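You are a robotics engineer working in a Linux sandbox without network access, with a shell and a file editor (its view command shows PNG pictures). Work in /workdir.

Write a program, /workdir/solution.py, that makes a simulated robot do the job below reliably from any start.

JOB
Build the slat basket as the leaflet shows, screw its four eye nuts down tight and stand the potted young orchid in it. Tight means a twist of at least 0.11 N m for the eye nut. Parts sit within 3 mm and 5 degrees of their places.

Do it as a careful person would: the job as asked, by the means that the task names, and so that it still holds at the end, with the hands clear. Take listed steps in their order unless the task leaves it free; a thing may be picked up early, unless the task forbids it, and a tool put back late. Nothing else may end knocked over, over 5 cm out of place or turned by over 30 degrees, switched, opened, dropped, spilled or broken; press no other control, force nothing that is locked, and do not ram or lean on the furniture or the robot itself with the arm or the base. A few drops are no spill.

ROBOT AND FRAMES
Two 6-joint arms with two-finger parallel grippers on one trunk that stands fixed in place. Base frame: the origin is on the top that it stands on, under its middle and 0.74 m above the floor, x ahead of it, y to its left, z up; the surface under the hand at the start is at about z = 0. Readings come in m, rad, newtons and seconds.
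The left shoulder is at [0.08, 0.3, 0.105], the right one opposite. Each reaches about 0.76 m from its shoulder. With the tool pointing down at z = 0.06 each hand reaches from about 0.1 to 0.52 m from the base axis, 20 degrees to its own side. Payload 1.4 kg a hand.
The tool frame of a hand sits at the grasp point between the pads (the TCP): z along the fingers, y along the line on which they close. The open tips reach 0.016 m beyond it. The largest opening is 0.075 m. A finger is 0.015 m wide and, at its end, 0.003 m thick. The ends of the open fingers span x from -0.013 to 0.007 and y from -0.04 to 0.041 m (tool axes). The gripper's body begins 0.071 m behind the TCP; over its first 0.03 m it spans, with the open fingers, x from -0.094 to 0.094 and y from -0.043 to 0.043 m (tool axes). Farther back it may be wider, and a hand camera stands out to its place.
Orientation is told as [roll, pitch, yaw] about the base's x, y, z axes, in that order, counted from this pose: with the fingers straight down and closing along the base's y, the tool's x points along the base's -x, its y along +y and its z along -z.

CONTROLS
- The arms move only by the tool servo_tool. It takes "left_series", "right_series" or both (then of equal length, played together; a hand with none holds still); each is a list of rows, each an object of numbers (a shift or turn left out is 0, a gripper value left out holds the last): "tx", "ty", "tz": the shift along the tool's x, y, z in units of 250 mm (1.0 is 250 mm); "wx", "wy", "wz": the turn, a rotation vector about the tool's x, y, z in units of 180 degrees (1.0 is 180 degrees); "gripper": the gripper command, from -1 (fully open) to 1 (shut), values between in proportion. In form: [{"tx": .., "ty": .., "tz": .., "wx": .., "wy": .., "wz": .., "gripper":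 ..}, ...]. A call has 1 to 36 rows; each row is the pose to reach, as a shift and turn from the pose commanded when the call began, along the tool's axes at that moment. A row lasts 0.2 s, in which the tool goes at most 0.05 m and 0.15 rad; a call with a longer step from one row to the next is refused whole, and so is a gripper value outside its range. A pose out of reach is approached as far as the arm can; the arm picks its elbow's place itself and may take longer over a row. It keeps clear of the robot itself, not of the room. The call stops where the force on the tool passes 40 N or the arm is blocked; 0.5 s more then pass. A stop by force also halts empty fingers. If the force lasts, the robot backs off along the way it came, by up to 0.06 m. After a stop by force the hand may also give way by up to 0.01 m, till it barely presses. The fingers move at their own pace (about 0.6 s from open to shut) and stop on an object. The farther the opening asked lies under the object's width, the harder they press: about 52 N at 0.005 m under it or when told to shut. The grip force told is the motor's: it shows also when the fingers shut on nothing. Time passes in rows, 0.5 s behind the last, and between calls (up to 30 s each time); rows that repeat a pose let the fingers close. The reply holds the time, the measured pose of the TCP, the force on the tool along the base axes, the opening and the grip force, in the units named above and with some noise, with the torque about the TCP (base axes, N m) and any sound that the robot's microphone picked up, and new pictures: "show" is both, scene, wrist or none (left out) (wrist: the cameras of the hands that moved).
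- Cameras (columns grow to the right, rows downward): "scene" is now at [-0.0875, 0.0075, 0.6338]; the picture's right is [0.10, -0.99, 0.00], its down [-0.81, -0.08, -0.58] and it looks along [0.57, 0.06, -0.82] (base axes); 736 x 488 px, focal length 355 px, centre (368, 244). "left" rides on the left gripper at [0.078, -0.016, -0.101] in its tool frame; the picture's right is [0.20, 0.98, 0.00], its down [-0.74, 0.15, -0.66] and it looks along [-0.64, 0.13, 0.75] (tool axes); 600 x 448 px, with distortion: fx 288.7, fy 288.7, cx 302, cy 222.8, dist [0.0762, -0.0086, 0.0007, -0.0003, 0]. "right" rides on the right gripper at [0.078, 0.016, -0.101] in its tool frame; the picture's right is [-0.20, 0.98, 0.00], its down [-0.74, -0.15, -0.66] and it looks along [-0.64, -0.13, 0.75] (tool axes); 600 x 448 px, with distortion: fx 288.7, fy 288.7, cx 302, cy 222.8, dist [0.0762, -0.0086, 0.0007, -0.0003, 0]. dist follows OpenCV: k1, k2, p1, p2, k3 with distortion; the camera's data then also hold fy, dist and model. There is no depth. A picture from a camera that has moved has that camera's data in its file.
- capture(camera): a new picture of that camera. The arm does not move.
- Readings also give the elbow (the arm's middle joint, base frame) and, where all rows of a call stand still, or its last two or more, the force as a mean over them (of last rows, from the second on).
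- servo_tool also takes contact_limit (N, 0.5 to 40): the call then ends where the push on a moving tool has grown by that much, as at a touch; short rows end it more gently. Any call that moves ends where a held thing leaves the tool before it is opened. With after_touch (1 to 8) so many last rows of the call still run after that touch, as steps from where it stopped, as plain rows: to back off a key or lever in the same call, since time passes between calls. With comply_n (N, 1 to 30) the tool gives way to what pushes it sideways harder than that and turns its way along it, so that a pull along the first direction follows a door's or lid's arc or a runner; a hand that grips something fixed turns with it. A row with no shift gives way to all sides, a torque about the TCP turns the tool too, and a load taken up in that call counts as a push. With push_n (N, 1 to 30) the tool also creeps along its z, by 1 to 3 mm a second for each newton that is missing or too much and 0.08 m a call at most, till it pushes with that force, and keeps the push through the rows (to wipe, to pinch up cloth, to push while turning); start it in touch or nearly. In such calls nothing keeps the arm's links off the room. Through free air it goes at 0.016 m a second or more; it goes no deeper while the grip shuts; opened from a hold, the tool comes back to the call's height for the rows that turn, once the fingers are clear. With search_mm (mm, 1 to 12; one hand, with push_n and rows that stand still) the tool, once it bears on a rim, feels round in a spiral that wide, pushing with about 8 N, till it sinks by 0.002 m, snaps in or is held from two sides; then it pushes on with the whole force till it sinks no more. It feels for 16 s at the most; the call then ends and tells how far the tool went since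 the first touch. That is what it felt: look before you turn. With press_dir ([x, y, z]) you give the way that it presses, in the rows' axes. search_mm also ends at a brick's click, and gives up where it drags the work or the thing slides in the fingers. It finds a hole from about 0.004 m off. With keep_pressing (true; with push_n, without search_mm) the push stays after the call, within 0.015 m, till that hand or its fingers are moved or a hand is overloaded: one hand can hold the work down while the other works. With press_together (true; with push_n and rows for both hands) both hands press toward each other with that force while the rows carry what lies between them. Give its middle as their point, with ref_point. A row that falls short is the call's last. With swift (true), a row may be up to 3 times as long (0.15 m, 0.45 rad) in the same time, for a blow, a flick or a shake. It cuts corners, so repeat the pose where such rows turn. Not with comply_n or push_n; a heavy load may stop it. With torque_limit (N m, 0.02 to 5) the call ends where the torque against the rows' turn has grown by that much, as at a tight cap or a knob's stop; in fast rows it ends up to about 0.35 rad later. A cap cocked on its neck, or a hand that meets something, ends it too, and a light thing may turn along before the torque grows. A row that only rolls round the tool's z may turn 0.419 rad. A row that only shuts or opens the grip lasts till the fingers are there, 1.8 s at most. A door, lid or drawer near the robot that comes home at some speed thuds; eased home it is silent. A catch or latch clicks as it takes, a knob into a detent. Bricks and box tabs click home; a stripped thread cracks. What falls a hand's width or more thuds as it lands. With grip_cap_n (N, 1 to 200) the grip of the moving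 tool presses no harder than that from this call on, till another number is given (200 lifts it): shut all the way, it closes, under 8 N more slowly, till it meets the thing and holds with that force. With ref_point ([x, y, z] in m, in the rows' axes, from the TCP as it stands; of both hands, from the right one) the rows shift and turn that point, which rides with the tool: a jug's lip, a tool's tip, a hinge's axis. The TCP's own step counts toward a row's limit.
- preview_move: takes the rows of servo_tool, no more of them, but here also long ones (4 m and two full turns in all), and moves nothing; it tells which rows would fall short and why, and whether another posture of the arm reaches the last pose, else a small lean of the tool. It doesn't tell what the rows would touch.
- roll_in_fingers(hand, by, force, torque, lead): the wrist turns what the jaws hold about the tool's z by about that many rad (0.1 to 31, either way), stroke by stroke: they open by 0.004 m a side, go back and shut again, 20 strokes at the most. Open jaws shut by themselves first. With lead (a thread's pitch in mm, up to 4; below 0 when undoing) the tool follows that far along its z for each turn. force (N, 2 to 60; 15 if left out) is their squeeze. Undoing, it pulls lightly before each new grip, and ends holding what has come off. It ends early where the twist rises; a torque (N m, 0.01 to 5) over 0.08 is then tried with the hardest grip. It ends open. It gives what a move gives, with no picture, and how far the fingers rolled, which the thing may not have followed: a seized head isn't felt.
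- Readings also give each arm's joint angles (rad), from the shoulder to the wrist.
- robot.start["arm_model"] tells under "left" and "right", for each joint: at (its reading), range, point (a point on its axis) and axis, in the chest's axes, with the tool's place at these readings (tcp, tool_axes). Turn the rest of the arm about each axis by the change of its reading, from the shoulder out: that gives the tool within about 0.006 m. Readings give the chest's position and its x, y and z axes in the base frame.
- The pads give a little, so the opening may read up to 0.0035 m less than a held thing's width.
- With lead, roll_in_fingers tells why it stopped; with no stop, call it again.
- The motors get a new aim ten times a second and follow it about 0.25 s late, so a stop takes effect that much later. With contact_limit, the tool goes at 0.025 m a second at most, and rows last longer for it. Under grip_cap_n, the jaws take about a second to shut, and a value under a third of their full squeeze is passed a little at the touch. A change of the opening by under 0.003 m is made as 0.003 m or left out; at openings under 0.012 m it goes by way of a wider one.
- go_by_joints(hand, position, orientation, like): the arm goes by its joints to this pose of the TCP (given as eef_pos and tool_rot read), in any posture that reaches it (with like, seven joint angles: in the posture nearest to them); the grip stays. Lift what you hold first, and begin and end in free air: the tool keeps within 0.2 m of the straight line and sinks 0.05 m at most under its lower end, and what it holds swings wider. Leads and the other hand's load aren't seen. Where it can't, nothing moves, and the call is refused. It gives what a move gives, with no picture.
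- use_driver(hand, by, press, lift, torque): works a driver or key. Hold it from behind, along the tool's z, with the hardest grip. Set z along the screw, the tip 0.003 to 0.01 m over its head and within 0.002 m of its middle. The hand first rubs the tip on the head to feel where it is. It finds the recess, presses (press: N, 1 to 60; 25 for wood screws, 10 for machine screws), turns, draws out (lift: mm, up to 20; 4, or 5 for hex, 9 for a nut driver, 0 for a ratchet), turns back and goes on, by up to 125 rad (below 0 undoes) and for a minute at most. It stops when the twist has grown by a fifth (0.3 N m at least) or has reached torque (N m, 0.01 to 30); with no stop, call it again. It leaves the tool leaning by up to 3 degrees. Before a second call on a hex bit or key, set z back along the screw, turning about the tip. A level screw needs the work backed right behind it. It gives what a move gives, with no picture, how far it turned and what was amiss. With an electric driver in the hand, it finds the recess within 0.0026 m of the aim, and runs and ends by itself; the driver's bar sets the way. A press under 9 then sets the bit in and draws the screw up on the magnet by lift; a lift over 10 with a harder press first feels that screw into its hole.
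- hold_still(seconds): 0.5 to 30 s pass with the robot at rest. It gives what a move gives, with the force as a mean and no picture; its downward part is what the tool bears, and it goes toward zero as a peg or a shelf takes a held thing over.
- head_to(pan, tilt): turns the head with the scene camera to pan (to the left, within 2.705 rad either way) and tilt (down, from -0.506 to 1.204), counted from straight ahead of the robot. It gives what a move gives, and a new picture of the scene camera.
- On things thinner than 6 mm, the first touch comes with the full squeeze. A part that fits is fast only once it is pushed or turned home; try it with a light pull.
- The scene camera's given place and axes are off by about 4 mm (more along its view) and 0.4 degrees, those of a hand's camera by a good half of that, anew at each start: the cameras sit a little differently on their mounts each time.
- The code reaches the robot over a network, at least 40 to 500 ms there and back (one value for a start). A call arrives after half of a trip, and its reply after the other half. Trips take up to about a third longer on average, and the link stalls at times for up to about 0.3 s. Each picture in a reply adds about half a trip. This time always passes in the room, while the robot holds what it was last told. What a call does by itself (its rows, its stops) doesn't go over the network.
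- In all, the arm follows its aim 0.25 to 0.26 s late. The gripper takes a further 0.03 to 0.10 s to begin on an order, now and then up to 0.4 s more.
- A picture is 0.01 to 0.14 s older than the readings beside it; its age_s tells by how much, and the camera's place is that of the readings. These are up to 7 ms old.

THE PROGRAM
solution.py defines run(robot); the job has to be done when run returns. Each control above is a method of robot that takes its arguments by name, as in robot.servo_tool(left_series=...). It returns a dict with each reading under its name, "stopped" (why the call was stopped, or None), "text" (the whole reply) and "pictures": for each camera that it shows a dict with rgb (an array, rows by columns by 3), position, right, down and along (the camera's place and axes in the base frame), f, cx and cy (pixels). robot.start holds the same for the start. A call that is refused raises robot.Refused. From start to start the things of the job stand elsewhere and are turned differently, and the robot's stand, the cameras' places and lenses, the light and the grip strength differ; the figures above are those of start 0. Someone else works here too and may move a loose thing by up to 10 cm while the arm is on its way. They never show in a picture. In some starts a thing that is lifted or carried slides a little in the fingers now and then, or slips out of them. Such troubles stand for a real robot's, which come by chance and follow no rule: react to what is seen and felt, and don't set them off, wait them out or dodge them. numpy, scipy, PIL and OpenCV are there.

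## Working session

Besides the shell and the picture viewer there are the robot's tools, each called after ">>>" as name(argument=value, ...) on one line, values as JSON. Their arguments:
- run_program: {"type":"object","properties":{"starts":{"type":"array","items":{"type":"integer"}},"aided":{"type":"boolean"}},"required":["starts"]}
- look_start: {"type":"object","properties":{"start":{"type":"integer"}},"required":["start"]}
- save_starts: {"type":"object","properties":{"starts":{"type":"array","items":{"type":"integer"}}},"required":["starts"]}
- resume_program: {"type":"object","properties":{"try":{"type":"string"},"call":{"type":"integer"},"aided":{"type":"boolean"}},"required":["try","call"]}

Start 0 reads:
time_s: 0.0
left_eef_pos: [0.3981, 0.2978, 0.1313]
left_tool_rot: [-0.003, 0.0, 0.002]
left_force: [-0.4, -0.1, 0.8]
left_wrist_torque: [0.0, 0.01, 0.01]
left_grip_width: 0.075
left_gripper_force: 0.0
left_joint angles: [0.003, 0.436, 0.0, 1.267, 1.44, 1.567, 0.005]
left_elbow: [0.1911, 0.2989, 0.344]
right_eef_pos: [0.3978, -0.2978, 0.1307]
right_tool_rot: [0.004, 0.0, -0.002]
right_force: [-0.4, -0.3, -0.3]
right_wrist_torque: [0.01, -0.01, -0.01]
right_grip_width: 0.075
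right_gripper_force: 0.0
right_joint angles: [0.003, 0.435, 0.0, 1.272, 1.436, 1.567, 0.007]
right_elbow: [0.1909, -0.299, 0.3451]
chest position: [0.0001, -0.0001, 0.1049]
chest axes: [[1.0, 0.0, 0.0], [0.0, 1.0, 0.0], [0.0, 0.0, 1.0]]
head pan, tilt: [0.103, 0.956]
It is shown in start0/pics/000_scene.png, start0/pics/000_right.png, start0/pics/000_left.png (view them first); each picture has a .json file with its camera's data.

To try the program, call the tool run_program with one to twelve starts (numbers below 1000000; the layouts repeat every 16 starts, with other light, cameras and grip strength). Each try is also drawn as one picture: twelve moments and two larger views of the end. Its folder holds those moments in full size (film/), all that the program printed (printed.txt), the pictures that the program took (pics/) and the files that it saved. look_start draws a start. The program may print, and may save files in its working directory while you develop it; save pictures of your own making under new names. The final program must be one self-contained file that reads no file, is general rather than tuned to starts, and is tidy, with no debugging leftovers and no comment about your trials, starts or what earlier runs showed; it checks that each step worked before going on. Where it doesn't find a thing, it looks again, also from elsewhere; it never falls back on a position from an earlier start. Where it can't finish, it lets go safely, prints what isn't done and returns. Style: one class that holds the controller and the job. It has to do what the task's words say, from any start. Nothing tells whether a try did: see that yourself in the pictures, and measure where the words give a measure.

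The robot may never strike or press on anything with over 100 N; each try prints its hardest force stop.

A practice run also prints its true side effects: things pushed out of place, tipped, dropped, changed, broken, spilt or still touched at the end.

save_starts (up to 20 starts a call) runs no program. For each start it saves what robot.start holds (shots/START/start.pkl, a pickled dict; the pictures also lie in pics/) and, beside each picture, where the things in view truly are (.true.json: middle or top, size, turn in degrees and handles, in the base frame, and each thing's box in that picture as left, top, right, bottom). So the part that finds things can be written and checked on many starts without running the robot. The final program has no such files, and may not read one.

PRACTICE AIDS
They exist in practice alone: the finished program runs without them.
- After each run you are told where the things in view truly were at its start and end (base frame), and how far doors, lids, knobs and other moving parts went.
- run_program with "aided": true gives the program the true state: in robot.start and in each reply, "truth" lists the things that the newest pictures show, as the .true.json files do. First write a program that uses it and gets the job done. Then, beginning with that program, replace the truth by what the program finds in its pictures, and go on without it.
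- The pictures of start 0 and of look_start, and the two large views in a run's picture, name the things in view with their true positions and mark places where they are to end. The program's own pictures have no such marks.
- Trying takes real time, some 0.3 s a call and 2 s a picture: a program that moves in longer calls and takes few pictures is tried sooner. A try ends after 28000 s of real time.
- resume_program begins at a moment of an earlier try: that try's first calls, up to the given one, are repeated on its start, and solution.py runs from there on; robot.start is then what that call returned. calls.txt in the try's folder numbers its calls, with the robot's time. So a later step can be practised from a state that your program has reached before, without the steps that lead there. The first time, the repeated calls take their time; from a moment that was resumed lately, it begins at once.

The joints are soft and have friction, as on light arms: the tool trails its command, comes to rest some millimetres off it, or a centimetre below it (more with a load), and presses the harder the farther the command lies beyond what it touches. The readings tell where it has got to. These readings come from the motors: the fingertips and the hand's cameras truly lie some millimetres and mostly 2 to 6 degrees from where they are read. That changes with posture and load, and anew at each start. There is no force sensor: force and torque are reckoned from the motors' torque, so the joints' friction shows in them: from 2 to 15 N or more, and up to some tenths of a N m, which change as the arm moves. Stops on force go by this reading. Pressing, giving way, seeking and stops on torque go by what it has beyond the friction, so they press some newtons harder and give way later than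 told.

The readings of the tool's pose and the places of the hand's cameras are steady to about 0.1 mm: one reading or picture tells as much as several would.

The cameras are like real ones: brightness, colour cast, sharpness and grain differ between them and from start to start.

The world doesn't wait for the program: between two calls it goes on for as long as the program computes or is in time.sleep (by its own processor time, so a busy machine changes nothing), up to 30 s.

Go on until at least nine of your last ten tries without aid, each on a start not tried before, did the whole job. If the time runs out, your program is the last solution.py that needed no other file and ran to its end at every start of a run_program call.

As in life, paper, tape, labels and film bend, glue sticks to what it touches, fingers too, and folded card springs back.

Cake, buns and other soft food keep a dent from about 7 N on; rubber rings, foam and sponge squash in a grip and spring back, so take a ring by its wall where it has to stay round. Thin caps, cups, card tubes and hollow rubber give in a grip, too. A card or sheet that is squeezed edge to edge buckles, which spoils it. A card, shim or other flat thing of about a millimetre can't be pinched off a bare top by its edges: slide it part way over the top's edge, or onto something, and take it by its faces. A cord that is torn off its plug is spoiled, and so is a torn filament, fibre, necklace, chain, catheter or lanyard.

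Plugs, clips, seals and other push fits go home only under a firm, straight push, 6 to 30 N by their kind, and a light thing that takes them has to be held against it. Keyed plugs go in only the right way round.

```bash
cd /workdir; ls -laR . | head -50; cat start0/pics/*.json; nproc; free -g; python3 -c "import numpy, scipy, cv2, PIL; print(numpy.__version__, scipy.__version__, cv2.__version__, PIL.__version__)"; python3 --version; pip list 2>/dev/null
```

```text
.:
total 16
drwxr-xr-x  4 agent agent 4096 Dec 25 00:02 .
drwxr-xr-x 22 root  root  4096 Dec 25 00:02 ..
drwxr-xr-x  2 agent agent 4096 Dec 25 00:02 pics
drwxr-xr-x  3 agent agent 4096 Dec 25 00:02 start0

./pics:
total 8
drwxr-xr-x 2 agent agent 4096 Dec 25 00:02 .
drwxr-xr-x 4 agent agent 4096 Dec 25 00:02 ..

./start0:
total 12
drwxr-xr-x 3 agent agent 4096 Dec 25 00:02 .
drwxr-xr-x 4 agent agent 4096 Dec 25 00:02 ..
drwxr-xr-x 2 agent agent 4096 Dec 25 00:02 pics

./start0/pics:
total 1184
drwxr-xr-x 2 agent agent   4096 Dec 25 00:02 .
drwxr-xr-x 3 agent agent   4096 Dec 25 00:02 ..
-rw-r--r-- 1 agent agent    276 Jan  1  1970 000_left.json
-rw-r--r-- 1 agent agent 423940 Jan  1  1970 000_left.png
-rw-r--r-- 1 agent agent    276 Jan  1  1970 000_right.json
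-rw-r--r-- 1 agent agent 267935 Jan  1  1970 000_right.png
-rw-r--r-- 1 agent agent    198 Jan  1  1970 000_scene.json
-rw-r--r-- 1 agent agent 493118 Jan  1  1970 000_scene.png
{"position": [0.3207, 0.2815, 0.231], "right": [-0.2053, 0.9787, -0.0027], "down": [0.7395, 0.1569, 0.6546], "along": [0.6411, 0.1324, -0.7559], "f": 288.7, "cx": 302.0, "cy": 222.8, "fy": 288.7, "dist": [0.0762, -0.0086, 0.0007, -0.0003, 0], "model": "radial", "age_s": 0.04}{"position": [0.3188, -0.2823, 0.2312], "right": [0.2041, 0.979, 0.0016], "down": [0.74, -0.1553, 0.6545], "along": [0.6409, -0.1324, -0.7561], "f": 288.7, "cx": 302.0, "cy": 222.8, "fy": 288.7, "dist": [0.0762, -0.0086, 0.0007, -0.0003, 0], "model": "radial", "age_s": 0.029}{"position": [-0.0875, 0.0075, 0.6338], "right": [0.1028, -0.9947, 0.0], "down": [-0.8133, -0.084, -0.5757], "along": [0.5727, 0.0592, -0.8176], "f": 354.8, "cx": 368.0, "cy": 244.0, "age_s": 0.038}2
               total        used        free      shared  buff/cache   available
Mem:               3           0           3           0           0           3
Swap:              0           0           0
2.3.5 1.16.1 4.12.0 12.3.0
Python 3.13.15
```

View /workdir/start0/pics/000_scene.png

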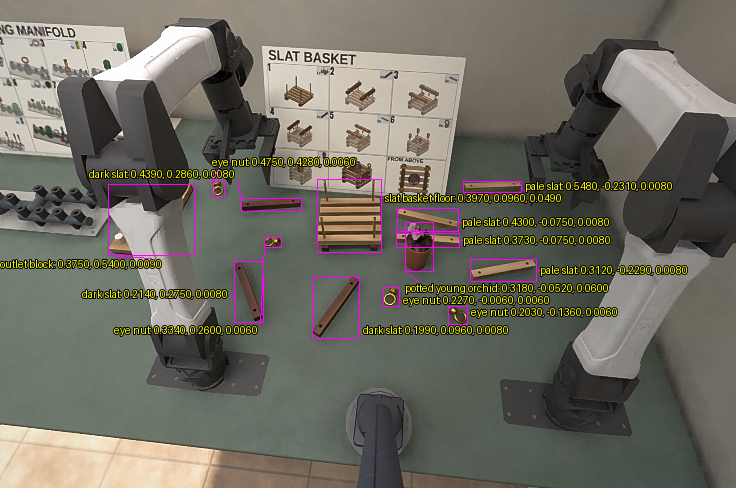

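View /workdir/start0/pics/000_right.png

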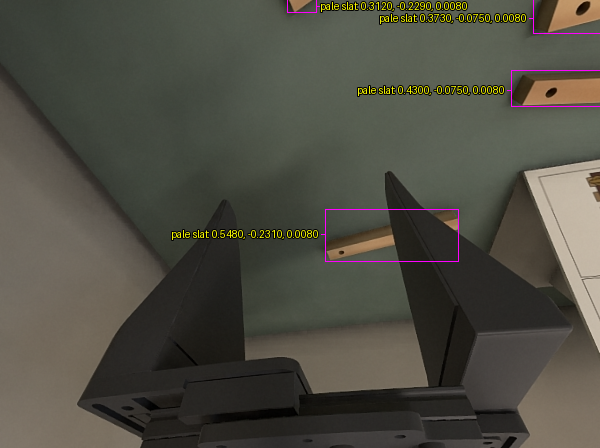

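View /workdir/start0/pics/000_left.png

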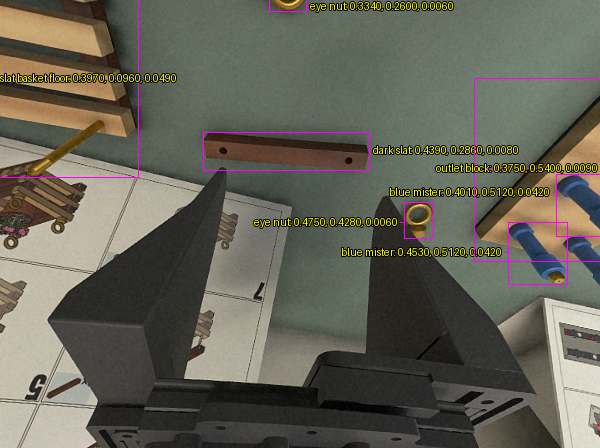

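>>> save_starts(starts=[0,1,2,3,4,5,6,7,8,9,10,11,12,13,14,15])

```text
shots/0: start.pkl, pics/000_scene.true.json, pics/000_right.true.json, pics/000_left.true.json
shots/1: start.pkl, pics/000_scene.true.json, pics/000_right.true.json, pics/000_left.true.json
shots/2: start.pkl, pics/000_scene.true.json, pics/000_right.true.json, pics/000_left.true.json
shots/3: start.pkl, pics/000_scene.true.json, pics/000_right.true.json, pics/000_left.true.json
shots/4: start.pkl, pics/000_scene.true.json, pics/000_right.true.json, pics/000_left.true.json
shots/5: start.pkl, pics/000_scene.true.json, pics/000_right.true.json, pics/000_left.true.json
shots/6: start.pkl, pics/000_scene.true.json, pics/000_right.true.json, pics/000_left.true.json
shots/7: start.pkl, pics/000_scene.true.json, pics/000_right.true.json, pics/000_left.true.json
shots/8: start.pkl, pics/000_scene.true.json, pics/000_right.true.json, pics/000_left.true.json
shots/9: start.pkl, pics/000_scene.true.json, pics/000_right.true.json, pics/000_left.true.json
shots/10: start.pkl, pics/000_scene.true.json, pics/000_right.true.json, pics/000_left.true.json
shots/11: start.pkl, pics/000_scene.true.json, pics/000_right.true.json, pics/000_left.true.json
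shots/12: start.pkl, pics/000_scene.true.json, pics/000_right.true.json, pics/000_left.true.json
shots/13: start.pkl, pics/000_scene.true.json, pics/000_right.true.json, pics/000_left.true.json
shots/14: start.pkl, pics/000_scene.true.json, pics/000_right.true.json, pics/000_left.true.json
shots/15: start.pkl, pics/000_scene.true.json, pics/000_right.true.json, pics/000_left.true.json
```

>>> look_start(start=1)

```text
time_s: 0.0
left_eef_pos: [0.3985, 0.298, 0.1251]
left_tool_rot: [-0.002, -0.001, 0.002]
left_force: [0.2, 0.5, -0.3]
left_wrist_torque: [-0.03, 0.01, 0.02]
left_grip_width: 0.075
left_gripper_force: 0.2
left_joint angles: [0.005, 0.431, 0.0, 1.299, 1.41, 1.569, 0.007]
left_elbow: [0.19, 0.299, 0.3451]
right_eef_pos: [0.399, -0.2976, 0.1306]
right_tool_rot: [0.004, -0.003, -0.002]
right_force: [0.2, 0.8, 0.3]
right_wrist_torque: [-0.03, 0.01, -0.04]
right_grip_width: 0.075
right_gripper_force: 0.0
right_joint angles: [0.005, 0.435, 0.0, 1.269, 1.433, 1.567, 0.005]
right_elbow: [0.1909, -0.2991, 0.3439]
chest position: [-0.0, -0.0, 0.1049]
chest axes: [[1.0, 0.0, 0.0], [0.0, 1.0, 0.0], [0.0, 0.0, 1.0]]
head pan, tilt: [0.255, 0.953]
pictures: runs/002_start1/pics/000_scene.png, runs/002_start1/pics/000_right.png, runs/002_start1/pics/000_left.png
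```

```bash
cd /workdir; ls -R shots/0 runs; cat shots/0/pics/000_scene.true.json; echo; python3 -c "
import pickle
d=pickle.load(open('shots/0/start.pkl','rb'))
for k,v in d.items():
    if k!='pictures': print(k, repr(v))
for k,v in d['pictures'].items():
    print(k,{a:(b if a!='rgb' else b.shape) for a,b in v.items()})
"
```

```text
runs:
002_start1

runs/002_start1:
pics

runs/002_start1/pics:
000_left.json
000_left.png
000_right.json
000_right.png
000_scene.json
000_scene.png

shots/0:
pics
start.pkl

shots/0/pics:
000_left.json
000_left.png
000_left.true.json
000_right.json
000_right.png
000_right.true.json
000_scene.json
000_scene.png
000_scene.true.json
{"time_s": 0.0, "things": [{"name": "slat basket floor", "centre": [0.397, 0.096, 0.049], "size": [0.134, 0.134, 0.097], "yaw": -84.0, "tilt": 0, "foot_top_z": [0.0, 0.097], "box": [317, 179, 381, 252]}, {"name": "dark slat", "centre": [0.439, 0.286, 0.008], "size": [0.134, 0.016, 0.015], "yaw": 101.0, "tilt": 0, "foot_top_z": [0.0, 0.015], "box": [241, 198, 301, 211]}, {"name": "dark slat", "centre": [0.214, 0.275, 0.008], "size": [0.134, 0.016, 0.015], "yaw": 33.0, "tilt": 0, "foot_top_z": [0.0, 0.015], "box": [234, 261, 263, 322]}, {"name": "pale slat", "centre": [0.312, -0.229, 0.008], "size": [0.134, 0.016, 0.015], "yaw": -72.0, "tilt": 0, "foot_top_z": [0.0, 0.015], "box": [470, 259, 536, 281]}, {"name": "pale slat", "centre": [0.373, -0.075, 0.008], "size": [0.134, 0.016, 0.015], "yaw": -89.0, "tilt": 0, "foot_top_z": [0.0, 0.015], "box": [396, 233, 459, 247]}, {"name": "dark slat", "centre": [0.199, 0.096, 0.008], "size": [0.134, 0.016, 0.015], "yaw": 154.0, "tilt": 0, "foot_top_z": [0.0, 0.015], "box": [312, 276, 359, 338]}, {"name": "pale slat", "centre": [0.548, -0.231, 0.008], "size": [0.134, 0.016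, 0.015], "yaw": 99.0, "tilt": 0, "foot_top_z": [0.0, 0.015], "box": [463, 181, 521, 192]}, {"name": "pale slat", "centre": [0.43, -0.075, 0.008], "size": [0.134, 0.016, 0.015], "yaw": -101.0, "tilt": 0, "foot_top_z": [0.0, 0.015], "box": [397, 208, 458, 231]}, {"name": "potted young orchid", "centre": [0.318, -0.052, 0.06], "size": [0.054, 0.054, 0.12], "yaw": -171.0, "tilt": 0, "foot_top_z": [0.0, 0.12], "box": [405, 222, 433, 271]}, {"name": "eye nut", "centre": [0.475, 0.428, 0.006], "size": [0.028, 0.017, 0.037], "yaw": -69.0, "tilt": 103, "foot_top_z": [-0.006, 0.018], "box": [212, 181, 224, 196]}, {"name": "eye nut", "centre": [0.227, -0.006, 0.006], "size": [0.028, 0.017, 0.037], "yaw": -111.0, "tilt": 103, "foot_top_z": [-0.006, 0.018], "box": [383, 287, 399, 306]}, {"name": "eye nut", "centre": [0.203, -0.136, 0.006], "size": [0.028, 0.017, 0.037], "yaw": -34.0, "tilt": 103, "foot_top_z": [-0.006, 0.018], "box": [448, 306, 467, 324]}, {"name": "eye nut", "centre": [0.334, 0.26, 0.006], "size": [0.028, 0.017, 0.037], "yaw": 179.0, "tilt": 103, "foot_top_z": [-0.006, 0.018], "box": [264, 237, 281, 247]}, {"name": "blue mister", "centre": [0.401, 0.512, 0.042], "size": [0.016, 0.016, 0.071], "yaw": -90.0, "tilt": 0, "foot_top_z": [0.006, 0.077]}, {"name": "blue mister", "centre": [0.453, 0.512, 0.042], "size": [0.016, 0.016, 0.071], "yaw": -90.0, "tilt": 0, "foot_top_z": [0.006, 0.077]}, {"name": "outlet block", "centre": [0.375, 0.54, 0.009], "size": [0.1, 0.2, 0.018], "yaw": -90.0, "tilt": 0, "foot_top_z": [0.0, 0.018], "box": [108, 184, 194, 255]}]}
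stopped None
text 'time_s: 0.0\nleft_eef_pos: [0.3981, 0.2978, 0.1313]\nleft_tool_rot: [-0.003, 0.0, 0.002]\nleft_force: [-0.4, -0.1, 0.8]\nleft_wrist_torque: [0.0, 0.01, 0.01]\nleft_grip_width: 0.075\nleft_gripper_force: 0.0\nleft_joint angles: [0.003, 0.436, 0.0, 1.267, 1.44, 1.567, 0.005]\nleft_elbow: [0.1911, 0.2989, 0.344]\nright_eef_pos: [0.3978, -0.2978, 0.1307]\nright_tool_rot: [0.004, 0.0, -0.002]\nright_force: [-0.4, -0.3, -0.3]\nright_wrist_torque: [0.01, -0.01, -0.01]\nright_grip_width: 0.075\nright_gripper_force: 0.0\nright_joint angles: [0.003, 0.435, 0.0, 1.272, 1.436, 1.567, 0.007]\nright_elbow: [0.1909, -0.299, 0.3451]\nchest position: [0.0001, -0.0001, 0.1049]\nchest axes: [[1.0, 0.0, 0.0], [0.0, 1.0, 0.0], [0.0, 0.0, 1.0]]\nhead pan, tilt: [0.103, 0.956]'
time_s 0.0
left_eef_pos [0.3981, 0.2978, 0.1313]
left_tool_rot [-0.003, 0.0, 0.002]
left_force [-0.4, -0.1, 0.8]
left_wrist_torque [0.0, 0.01, 0.01]
left_grip_width 0.075
left_gripper_force 0.0
left_joint angles [0.003, 0.436, 0.0, 1.267, 1.44, 1.567, 0.005]
left_elbow [0.1911, 0.2989, 0.344]
right_eef_pos [0.3978, -0.2978, 0.1307]
right_tool_rot [0.004, 0.0, -0.002]
right_force [-0.4, -0.3, -0.3]
right_wrist_torque [0.01, -0.01, -0.01]
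right_grip_width 0.075
right_gripper_force 0.0
right_joint angles [0.003, 0.435, 0.0, 1.272, 1.436, 1.567, 0.007]
right_elbow [0.1909, -0.299, 0.3451]
chest position [0.0001, -0.0001, 0.1049]
chest axes [[1.0, 0.0, 0.0], [0.0, 1.0, 0.0], [0.0, 0.0, 1.0]]
head pan, tilt [0.103, 0.956]
arm_model {'left': {'at': [0.00401, 0.43598, 0.0, 1.26693, 1.4392, 1.56783, 0.00541], 'range': [[-2.58309, 3.01942], [-1.53589, 2.05949], [0.0, 0.0], [0.03491, 3.05433], [-1.53589, 1.53589], [0.03491, 3.10669], [-2.05949, 2.05949]], 'point': [[0.06, 0.3, -0.0409], [0.08, 0.2999, 0.0], [0.08, 0.2999, 0.0], [0.1915, 0.2994, 0.2393], [0.4422, 0.2984, 0.2666], [0.4817, 0.2983, 0.1925], [0.4422, 0.2983, 0.1573]], 'axis': [[0.0, 0.0, -1.0], [0.0041, 1.0, 0.0], [0.0, 0.0, 0.0], [0.0041, 1.0, 0.0], [0.0041, 1.0, 0.0], [1.0, -0.0041, -0.0004], [0.0005, 0.0029, 1.0]], 'slides': [False, False, False, False, False, False, False], 'tcp': [0.3981, 0.2979, 0.0263], 'tool_axes': [[-1.0, -0.0013, 0.0005], [-0.0013, 1.0, -0.0029], [-0.0005, -0.0029, -1.0]]}, 'right': {'at': [0.00419, 0.43441, 0.0, 1.27147, 1.43641, 1.56818, 0.00663], 'range': [[-2.58309, 3.01942], [-1.53589, 2.05949], [0.0, 0.0], [0.03491, 3.05433], [-1.53589, 1.53589], [0.03491, 3.10669], [-2.05949, 2.05949]], 'point': [[0.06, -0.3, -0.0409], [0.08, -0.2999, 0.0], [0.08, -0.2999, 0.0], [0.1911, -0.2994, 0.2395], [0.442, -0.2984, 0.266], [0.4814, -0.2982, 0.1919], [0.4419, -0.2983, 0.1567]], 'axis': [[0.0, 0.0, 1.0], [-0.0042, 1.0, 0.0], [0.0, 0.0, 0.0], [-0.0042, 1.0, 0.0], [-0.0042, 1.0, 0.0], [-1.0, -0.0042, 0.0008], [-0.0008, 0.0026, -1.0]], 'slides': [False, False, False, False, False, False, False], 'tcp': [0.3978, -0.2979, 0.0257], 'tool_axes': [[-1.0, 0.0024, 0.0008], [0.0024, 1.0, 0.0026], [-0.0008, 0.0026, -1.0]]}}
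scene {'position': array([-0.0875,  0.0075,  0.6338]), 'right': array([ 0.1028, -0.9947,  0.    ]), 'down': array([-0.8133, -0.084 , -0.5757]), 'along': array([ 0.5727,  0.0592, -0.8176]), 'f': 354.8, 'cx': 368.0, 'cy': 244.0, 'age_s': 0.038, 'rgb': (488, 736, 3)}
right {'position': array([ 0.3188, -0.2823,  0.2312]), 'right': array([0.2041, 0.979 , 0.0016]), 'down': array([ 0.74  , -0.1553,  0.6545]), 'along': array([ 0.6409, -0.1324, -0.7561]), 'f': 288.7, 'cx': 302.0, 'cy': 222.8, 'fy': 288.7, 'dist': array([ 0.0762, -0.0086,  0.0007, -0.0003,  0.    ]), 'model': 'radial', 'age_s': 0.029, 'rgb': (448, 600, 3)}
left {'position': array([0.3207, 0.2815, 0.231 ]), 'right': array([-0.2053,  0.9787, -0.0027]), 'down': array([0.7395, 0.1569, 0.6546]), 'along': array([ 0.6411,  0.1324, -0.7559]), 'f': 288.7, 'cx': 302.0, 'cy': 222.8, 'fy': 288.7, 'dist': array([ 0.0762, -0.0086,  0.0007, -0.0003,  0.    ]), 'model': 'radial', 'age_s': 0.04, 'rgb': (448, 600, 3)}
```

View /workdir/runs/002_start1/pics/000_scene.png

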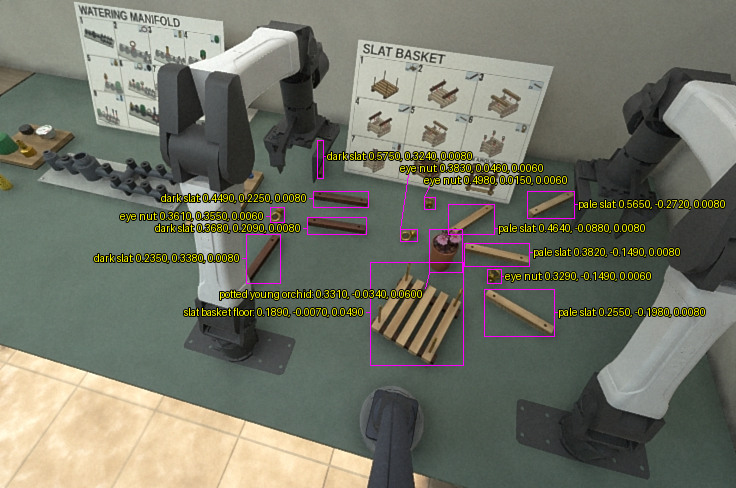

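```bash
cd /workdir; mkdir -p tmp; cat > tmp/a.py <<'E'
import pickle, cv2, numpy as np, json
ims=[]
for s in range(16):
    d=pickle.load(open(f'shots/{s}/start.pkl','rb'))
    im=d['pictures']['scene']['rgb'][:,:,::-1].copy()
    cv2.putText(im,str(s),(10,470),0,1,(0,0,255),2)
    ims.append(im)
for k in range(4):
    cv2.imwrite(f'tmp/m{k}.png',np.vstack([np.hstack(ims[4*k:4*k+2]),np.hstack(ims[4*k+2:4*k+4])]))
cv2.imwrite('tmp/leaf.png',cv2.resize(ims[0][35:215,250:480],None,fx=5,fy=5,interpolation=cv2.INTER_CUBIC))
for s in range(16):
    th={}
    for c in ['scene','left','right']:
        for t in json.load(open(f'shots/{s}/pics/000_{c}.true.json'))['things']:
            th[(t['name'],tuple(t['centre']))]=t
    print('---',s)
    for k in sorted(th): 
        t=th[k]; print('  ',t['name'],t['centre'],t['yaw'],t['tilt'], t['size'] if s==0 or t['name'] not in('dark slat','pale slat','eye nut') else '')
E
python3 tmp/a.py
```

```text
--- 0
   blue mister [0.401, 0.512, 0.042] -90.0 0 [0.016, 0.016, 0.071]
   blue mister [0.453, 0.512, 0.042] -90.0 0 [0.016, 0.016, 0.071]
   dark slat [0.199, 0.096, 0.008] 154.0 0 [0.134, 0.016, 0.015]
   dark slat [0.214, 0.275, 0.008] 33.0 0 [0.134, 0.016, 0.015]
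   dark slat [0.439, 0.286, 0.008] 101.0 0 [0.134, 0.016, 0.015]
   eye nut [0.203, -0.136, 0.006] -34.0 103 [0.028, 0.017, 0.037]
   eye nut [0.227, -0.006, 0.006] -111.0 103 [0.028, 0.017, 0.037]
   eye nut [0.334, 0.26, 0.006] 179.0 103 [0.028, 0.017, 0.037]
   eye nut [0.475, 0.428, 0.006] -69.0 103 [0.028, 0.017, 0.037]
   outlet block [0.375, 0.54, 0.009] -90.0 0 [0.1, 0.2, 0.018]
   pale slat [0.312, -0.229, 0.008] -72.0 0 [0.134, 0.016, 0.015]
   pale slat [0.373, -0.075, 0.008] -89.0 0 [0.134, 0.016, 0.015]
   pale slat [0.43, -0.075, 0.008] -101.0 0 [0.134, 0.016, 0.015]
   pale slat [0.548, -0.231, 0.008] 99.0 0 [0.134, 0.016, 0.015]
   potted young orchid [0.318, -0.052, 0.06] -171.0 0 [0.054, 0.054, 0.12]
   slat basket floor [0.397, 0.096, 0.049] -84.0 0 [0.134, 0.134, 0.097]
--- 1
   blue mister [0.401, 0.462, 0.042] -90.0 0 [0.016, 0.016, 0.071]
   blue mister [0.453, 0.462, 0.042] -90.0 0 [0.016, 0.016, 0.071]
   dark slat [0.235, 0.338, 0.008] 172.0 0 
   dark slat [0.368, 0.209, 0.008] -86.0 0 
   dark slat [0.449, 0.225, 0.008] -86.0 0 
   dark slat [0.575, 0.324, 0.008] 17.0 0 
   eye nut [0.329, -0.149, 0.006] 66.0 103 
   eye nut [0.361, 0.355, 0.006] -105.0 103 
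   eye nut [0.383, 0.046, 0.006] -148.0 103 
   eye nut [0.498, 0.015, 0.006] 96.0 103 
   pale slat [0.255, -0.198, 0.008] -112.0 0 
   pale slat [0.382, -0.149, 0.008] -91.0 0 
   pale slat [0.464, -0.088, 0.008] -39.0 0 
   pale slat [0.565, -0.272, 0.008] -47.0 0 
   potted young orchid [0.331, -0.034, 0.06] -89.0 0 [0.054, 0.054, 0.12]
   slat basket floor [0.189, -0.007, 0.049] 163.0 0 [0.134, 0.134, 0.097]
--- 2
   blue mister [0.401, 0.262, 0.042] -90.0 0 [0.016, 0.016, 0.071]
   blue mister [0.453, 0.318, 0.042] -90.0 0 [0.016, 0.016, 0.071]
   dark slat [0.17, 0.088, 0.008] 175.0 0 
   dark slat [0.239, -0.022, 0.008] -139.0 0 
   dark slat [0.365, 0.136, 0.008] 148.0 0 
   dark slat [0.505, 0.045, 0.008] 81.0 0 
   eye nut [0.327, 0.041, 0.006] 9.0 103 
   eye nut [0.343, -0.305, 0.006] -101.0 103 
   eye nut [0.423, -0.009, 0.006] 55.0 103 
   eye nut [0.547, -0.405, 0.006] -115.0 103 
   pale slat [0.172, -0.21, 0.008] 94.0 0 
   pale slat [0.385, -0.38, 0.008] -11.0 0 
   pale slat [0.473, -0.46, 0.008] -178.0 0 
   pale slat [0.521, -0.565, 0.008] 150.0 0 
   potted young orchid [0.33, -0.56, 0.06] -160.0 0 [0.054, 0.054, 0.12]
   slat basket floor [0.374, -0.171, 0.049] 87.0 0 [0.134, 0.134, 0.097]
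--- 3
   blue mister [0.401, 0.462, 0.042] -90.0 0 [0.016, 0.016, 0.071]
   blue mister [0.453, 0.462, 0.042] -90.0 0 [0.016, 0.016, 0.071]
   dark slat [0.192, 0.228, 0.008] -68.0 0 
   dark slat [0.215, 0.034, 0.008] -27.0 0 
   dark slat [0.334, 0.272, 0.008] 38.0 0 
   dark slat [0.465, 0.303, 0.008] 81.0 0 
   eye nut [0.151, -0.195, 0.006] 165.0 103 
   eye nut [0.185, 0.12, 0.006] -133.0 103 
   eye nut [0.264, -0.156, 0.006] -93.0 103 
   eye nut [0.314, -0.065, 0.006] -114.0 103 
   pale slat [0.365, -0.315, 0.008] -73.0 0 
   pale slat [0.38, -0.14, 0.008] -88.0 0 
   pale slat [0.443, -0.178, 0.008] -90.0 0 
   pale slat [0.493, -0.147, 0.008] -103.0 0 
   potted young orchid [0.222, -0.324, 0.06] -70.0 0 [0.054, 0.054, 0.12]
   slat basket floor [0.431, 0.081, 0.049] -138.0 0 [0.134, 0.134, 0.097]
--- 4
   blue mister [0.401, 0.562, 0.042] -90.0 0 [0.016, 0.016, 0.071]
   blue mister [0.453, 0.562, 0.042] -90.0 0 [0.016, 0.016, 0.071]
   dark slat [0.334, 0.369, 0.008] -86.0 0 
   dark slat [0.375, 0.247, 0.008] 175.0 0 
   dark slat [0.456, 0.383, 0.008] -86.0 0 
   dark slat [0.503, 0.334, 0.008] 100.0 0 
   eye nut [0.147, 0.135, 0.006] -66.0 103 
   eye nut [0.192, 0.217, 0.006] -152.0 103 
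   eye nut [0.225, 0.135, 0.006] -138.0 103 
   pale slat [0.111, -0.115, 0.008] 139.0 0 
   pale slat [0.209, 0.03, 0.008] 128.0 0 
   pale slat [0.443, -0.227, 0.008] 113.0 0 
   pale slat [0.449, 0.006, 0.008] -24.0 0 
   potted young orchid [0.328, -0.227, 0.06] -163.0 0 [0.054, 0.054, 0.12]
   slat basket floor [0.385, 0.14, 0.049] -80.0 0 [0.134, 0.134, 0.097]
   slat basket leaflet [0.644, 0.15, 0.133] -90.0 0 [0.42, 0.193, 0.265]
--- 5
   blue mister [0.401, 0.562, 0.042] -90.0 0 [0.016, 0.016, 0.071]
   dark slat [0.197, 0.422, 0.008] 140.0 0 
   dark slat [0.341, 0.084, 0.008] 94.0 0 
   dark slat [0.424, 0.38, 0.008] -104.0 0 
   dark slat [0.481, 0.282, 0.008] -85.0 0 
   eye nut [0.267, -0.203, 0.006] -75.0 103 
   eye nut [0.283, 0.106, 0.006] 163.0 103 
   eye nut [0.318, 0.332, 0.006] 142.0 103 
   eye nut [0.43, -0.176, 0.006] 76.0 103 
   pale slat [0.188, -0.112, 0.008] -176.0 0 
   pale slat [0.258, 0.208, 0.008] 157.0 0 
   pale slat [0.492, 0.106, 0.008] 102.0 0 
   pale slat [0.595, -0.044, 0.008] -180.0 0 
   potted young orchid [0.551, -0.201, 0.06] 7.0 0 [0.054, 0.054, 0.12]
   slat basket floor [0.166, 0.022, 0.049] -6.0 0 [0.134, 0.134, 0.097]
   slat basket leaflet [0.641, 0.218, 0.133] -91.0 0 [0.42, 0.193, 0.265]
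--- 6
   blue mister [0.401, 0.262, 0.042] -90.0 0 [0.016, 0.016, 0.071]
   blue mister [0.453, 0.318, 0.042] -90.0 0 [0.016, 0.016, 0.071]
   dark slat [0.193, -0.086, 0.008] 81.0 0 
   dark slat [0.248, 0.106, 0.008] -105.0 0 
   dark slat [0.253, -0.192, 0.008] -101.0 0 
   dark slat [0.458, 0.069, 0.008] -70.0 0 
   eye nut [0.125, 0.046, 0.006] 19.0 103 
   eye nut [0.214, -0.305, 0.006] -88.0 103 
   eye nut [0.291, -0.045, 0.006] 145.0 103 
   eye nut [0.367, 0.034, 0.006] -87.0 103 
   pale slat [0.144, -0.358, 0.008] -94.0 0 
   pale slat [0.365, -0.494, 0.008] -13.0 0 
   pale slat [0.365, -0.338, 0.008] -98.0 0 
   pale slat [0.469, -0.237, 0.008] -85.0 0 
   potted young orchid [0.288, -0.358, 0.06] -7.0 0 [0.054, 0.054, 0.12]
   slat basket floor [0.365, -0.15, 0.049] -90.0 0 [0.134, 0.134, 0.097]
--- 7
   blue mister [0.401, 0.462, 0.042] -90.0 0 [0.016, 0.016, 0.071]
   blue mister [0.453, 0.462, 0.042] -90.0 0 [0.016, 0.016, 0.071]
   dark slat [0.16, 0.147, 0.008] 131.0 0 
   dark slat [0.371, 0.22, 0.008] 108.0 0 
   dark slat [0.441, 0.182, 0.008] -95.0 0 
   dark slat [0.586, 0.301, 0.008] 10.0 0 
   eye nut [0.273, -0.071, 0.006] 52.0 103 
   eye nut [0.355, -0.138, 0.006] 133.0 103 
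   eye nut [0.486, -0.137, 0.006] 71.0 103 
   eye nut [0.525, 0.366, 0.006] -167.0 103 
   pale slat [0.289, -0.379, 0.008] 153.0 0 
   pale slat [0.296, -0.264, 0.008] 31.0 0 
   pale slat [0.408, -0.174, 0.008] -91.0 0 
   pale slat [0.511, -0.256, 0.008] 161.0 0 
   potted young orchid [0.16, -0.088, 0.06] 144.0 0 [0.054, 0.054, 0.12]
   slat basket floor [0.384, 0.014, 0.049] 91.0 0 [0.134, 0.134, 0.097]
--- 8
   blue mister [0.401, 0.512, 0.042] -90.0 0 [0.016, 0.016, 0.071]
   blue mister [0.453, 0.512, 0.042] -90.0 0 [0.016, 0.016, 0.071]
   dark slat [0.166, 0.069, 0.008] -163.0 0 
   dark slat [0.168, 0.301, 0.008] -59.0 0 
   dark slat [0.337, 0.383, 0.008] -105.0 0 
   dark slat [0.437, 0.4, 0.008] 38.0 0 
   eye nut [0.152, -0.089, 0.006] 27.0 103 
   eye nut [0.187, 0.158, 0.006] 153.0 103 
   eye nut [0.387, -0.012, 0.006] 128.0 103 
   eye nut [0.485, 0.275, 0.006] 96.0 103 
   pale slat [0.145, -0.203, 0.008] 86.0 0 
   pale slat [0.216, -0.309, 0.008] -84.0 0 
   pale slat [0.466, -0.025, 0.008] -111.0 0 
   pale slat [0.588, -0.246, 0.008] 160.0 0 
   potted young orchid [0.38, -0.124, 0.06] -48.0 0 [0.054, 0.054, 0.12]
   slat basket floor [0.361, 0.132, 0.049] -91.0 0 [0.134, 0.134, 0.097]
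--- 9
   blue mister [0.403, 0.562, 0.042] -90.0 0 [0.016, 0.016, 0.071]
   dark slat [0.222, 0.302, 0.008] 159.0 0 
   dark slat [0.222, 0.396, 0.008] -9.0 0 
   dark slat [0.236, 0.49, 0.008] 13.0 0 
   dark slat [0.463, 0.366, 0.008] 82.0 0 
   eye nut [0.172, 0.04, 0.006] -5.0 103 
   eye nut [0.177, 0.229, 0.006] -105.0 103 
   eye nut [0.431, -0.125, 0.006] -80.0 103 
   eye nut [0.455, 0.134, 0.006] 154.0 103 
   pale slat [0.14, -0.033, 0.008] 156.0 0 
   pale slat [0.163, 0.153, 0.008] 17.0 0 
   pale slat [0.315, -0.005, 0.008] -56.0 0 
   pale slat [0.372, 0.312, 0.008] -123.0 0 
   potted young orchid [0.366, -0.266, 0.06] -27.0 0 [0.054, 0.054, 0.12]
   slat basket floor [0.318, 0.162, 0.049] -86.0 0 [0.134, 0.134, 0.097]
   slat basket leaflet [0.597, 0.113, 0.133] -91.0 0 [0.42, 0.193, 0.265]
--- 10
   blue mister [0.401, 0.362, 0.042] -90.0 0 [0.016, 0.016, 0.071]
   blue mister [0.453, 0.362, 0.042] -90.0 0 [0.016, 0.016, 0.071]
   dark slat [0.189, 0.128, 0.008] 92.0 0 
   dark slat [0.384, 0.208, 0.008] -98.0 0 
   dark slat [0.43, -0.059, 0.008] 145.0 0 
   dark slat [0.47, 0.087, 0.008] -103.0 0 
   eye nut [0.132, 0.177, 0.006] -75.0 103 
   eye nut [0.138, 0.03, 0.006] -162.0 103 
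   eye nut [0.289, -0.198, 0.006] 94.0 103 
   eye nut [0.56, -0.298, 0.006] 109.0 103 
   pale slat [0.209, -0.318, 0.008] 94.0 0 
   pale slat [0.326, -0.306, 0.008] -176.0 0 
   pale slat [0.435, -0.352, 0.008] 87.0 0 
   pale slat [0.467, -0.204, 0.008] -120.0 0 
   potted young orchid [0.379, -0.505, 0.06] -162.0 0 [0.054, 0.054, 0.12]
   slat basket floor [0.275, -0.061, 0.049] 8.0 0 [0.134, 0.134, 0.097]
--- 11
   blue mister [0.401, 0.462, 0.042] -90.0 0 [0.016, 0.016, 0.071]
   blue mister [0.453, 0.462, 0.042] -90.0 0 [0.016, 0.016, 0.071]
   dark slat [0.15, 0.296, 0.008] 109.0 0 
   dark slat [0.264, 0.32, 0.008] 93.0 0 
   dark slat [0.289, 0.212, 0.008] 171.0 0 
   dark slat [0.39, 0.325, 0.008] -61.0 0 
   eye nut [0.169, 0.125, 0.006] -35.0 103 
   eye nut [0.267, -0.148, 0.006] -99.0 103 
   eye nut [0.341, 0.156, 0.006] 119.0 103 
   eye nut [0.475, 0.107, 0.006] -160.0 103 
   pale slat [0.153, 0.038, 0.008] -22.0 0 
   pale slat [0.22, -0.208, 0.008] 91.0 0 
   pale slat [0.36, -0.155, 0.008] -118.0 0 
   pale slat [0.469, -0.269, 0.008] 83.0 0 
   potted young orchid [0.463, -0.113, 0.06] -154.0 0 [0.054, 0.054, 0.12]
   slat basket floor [0.351, 0.044, 0.049] -92.0 0 [0.134, 0.134, 0.097]
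--- 12
   blue mister [0.401, 0.462, 0.042] -90.0 0 [0.016, 0.016, 0.071]
   blue mister [0.453, 0.462, 0.042] -90.0 0 [0.016, 0.016, 0.071]
   dark slat [0.197, 0.38, 0.008] -63.0 0 
   dark slat [0.224, 0.192, 0.008] 55.0 0 
   dark slat [0.416, 0.225, 0.008] -93.0 0 
   dark slat [0.473, 0.35, 0.008] 98.0 0 
   eye nut [0.248, 0.047, 0.006] -124.0 103 
   eye nut [0.272, -0.055, 0.006] 171.0 103 
   eye nut [0.37, 0.243, 0.006] -89.0 103 
   eye nut [0.477, -0.28, 0.006] 137.0 103 
   pale slat [0.246, -0.134, 0.008] -22.0 0 
   pale slat [0.339, -0.157, 0.008] -93.0 0 
   pale slat [0.465, -0.186, 0.008] -36.0 0 
   pale slat [0.485, 0.061, 0.008] -62.0 0 
   potted young orchid [0.269, -0.327, 0.06] -32.0 0 [0.054, 0.054, 0.12]
   slat basket floor [0.356, 0.05, 0.049] -91.0 0 [0.134, 0.134, 0.097]
--- 13
   blue mister [0.401, 0.462, 0.042] -90.0 0 [0.016, 0.016, 0.071]
   blue mister [0.453, 0.462, 0.042] -90.0 0 [0.016, 0.016, 0.071]
   dark slat [0.151, 0.208, 0.008] 118.0 0 
   dark slat [0.172, 0.07, 0.008] 167.0 0 
   dark slat [0.385, 0.233, 0.008] 94.0 0 
   dark slat [0.486, 0.233, 0.008] -114.0 0 
   eye nut [0.189, 0.347, 0.006] -15.0 103 
   eye nut [0.306, -0.21, 0.006] 109.0 103 
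   eye nut [0.317, 0.303, 0.006] -37.0 103 
   eye nut [0.334, 0.182, 0.006] 158.0 103 
   pale slat [0.211, -0.061, 0.008] -39.0 0 
   pale slat [0.366, -0.09, 0.008] -7.0 0 
   pale slat [0.409, -0.233, 0.008] 68.0 0 
   pale slat [0.552, -0.259, 0.008] 170.0 0 
   potted young orchid [0.155, -0.215, 0.06] 84.0 0 [0.054, 0.054, 0.12]
   slat basket floor [0.424, 0.04, 0.049] -148.0 0 [0.134, 0.134, 0.097]
--- 14
   blue mister [0.401, 0.362, 0.042] -90.0 0 [0.016, 0.016, 0.071]
   blue mister [0.453, 0.362, 0.042] -90.0 0 [0.016, 0.016, 0.071]
   dark slat [0.163, 0.159, 0.008] 127.0 0 
   dark slat [0.351, 0.085, 0.008] 164.0 0 
   dark slat [0.389, 0.196, 0.008] 92.0 0 
   dark slat [0.456, 0.134, 0.008] 85.0 0 
   eye nut [0.176, -0.075, 0.006] -140.0 103 
   eye nut [0.267, -0.207, 0.006] 41.0 103 
   eye nut [0.441, 0.265, 0.006] -133.0 103 
   eye nut [0.51, -0.327, 0.006] 47.0 103 
   pale slat [0.332, -0.379, 0.008] 21.0 0 
   pale slat [0.35, -0.259, 0.008] -78.0 0 
   pale slat [0.489, -0.147, 0.008] -94.0 0 
   pale slat [0.505, -0.413, 0.008] -155.0 0 
   potted young orchid [0.171, -0.203, 0.06] 20.0 0 [0.054, 0.054, 0.12]
   slat basket floor [0.325, -0.079, 0.049] -84.0 0 [0.134, 0.134, 0.097]
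--- 15
   blue mister [0.401, 0.362, 0.042] -90.0 0 [0.016, 0.016, 0.071]
   blue mister [0.453, 0.362, 0.042] -90.0 0 [0.016, 0.016, 0.071]
   dark slat [0.158, 0.049, 0.008] 180.0 0 
   dark slat [0.252, 0.152, 0.008] 140.0 0 
   dark slat [0.398, 0.16, 0.008] -125.0 0 
   dark slat [0.525, 0.267, 0.008] 74.0 0 
   eye nut [0.096, 0.174, 0.006] -157.0 103 
   eye nut [0.143, -0.063, 0.006] 63.0 103 
   eye nut [0.211, -0.127, 0.006] -156.0 103 
   eye nut [0.36, -0.186, 0.006] 22.0 103 
   pale slat [0.355, -0.384, 0.008] 124.0 0 
   pale slat [0.434, -0.305, 0.008] -93.0 0 
   pale slat [0.488, -0.08, 0.008] 78.0 0 
   pale slat [0.506, -0.284, 0.008] -89.0 0 
   potted young orchid [0.262, -0.241, 0.06] 98.0 0 [0.054, 0.054, 0.12]
   slat basket floor [0.37, 0.007, 0.049] -91.0 0 [0.134, 0.134, 0.097]
```

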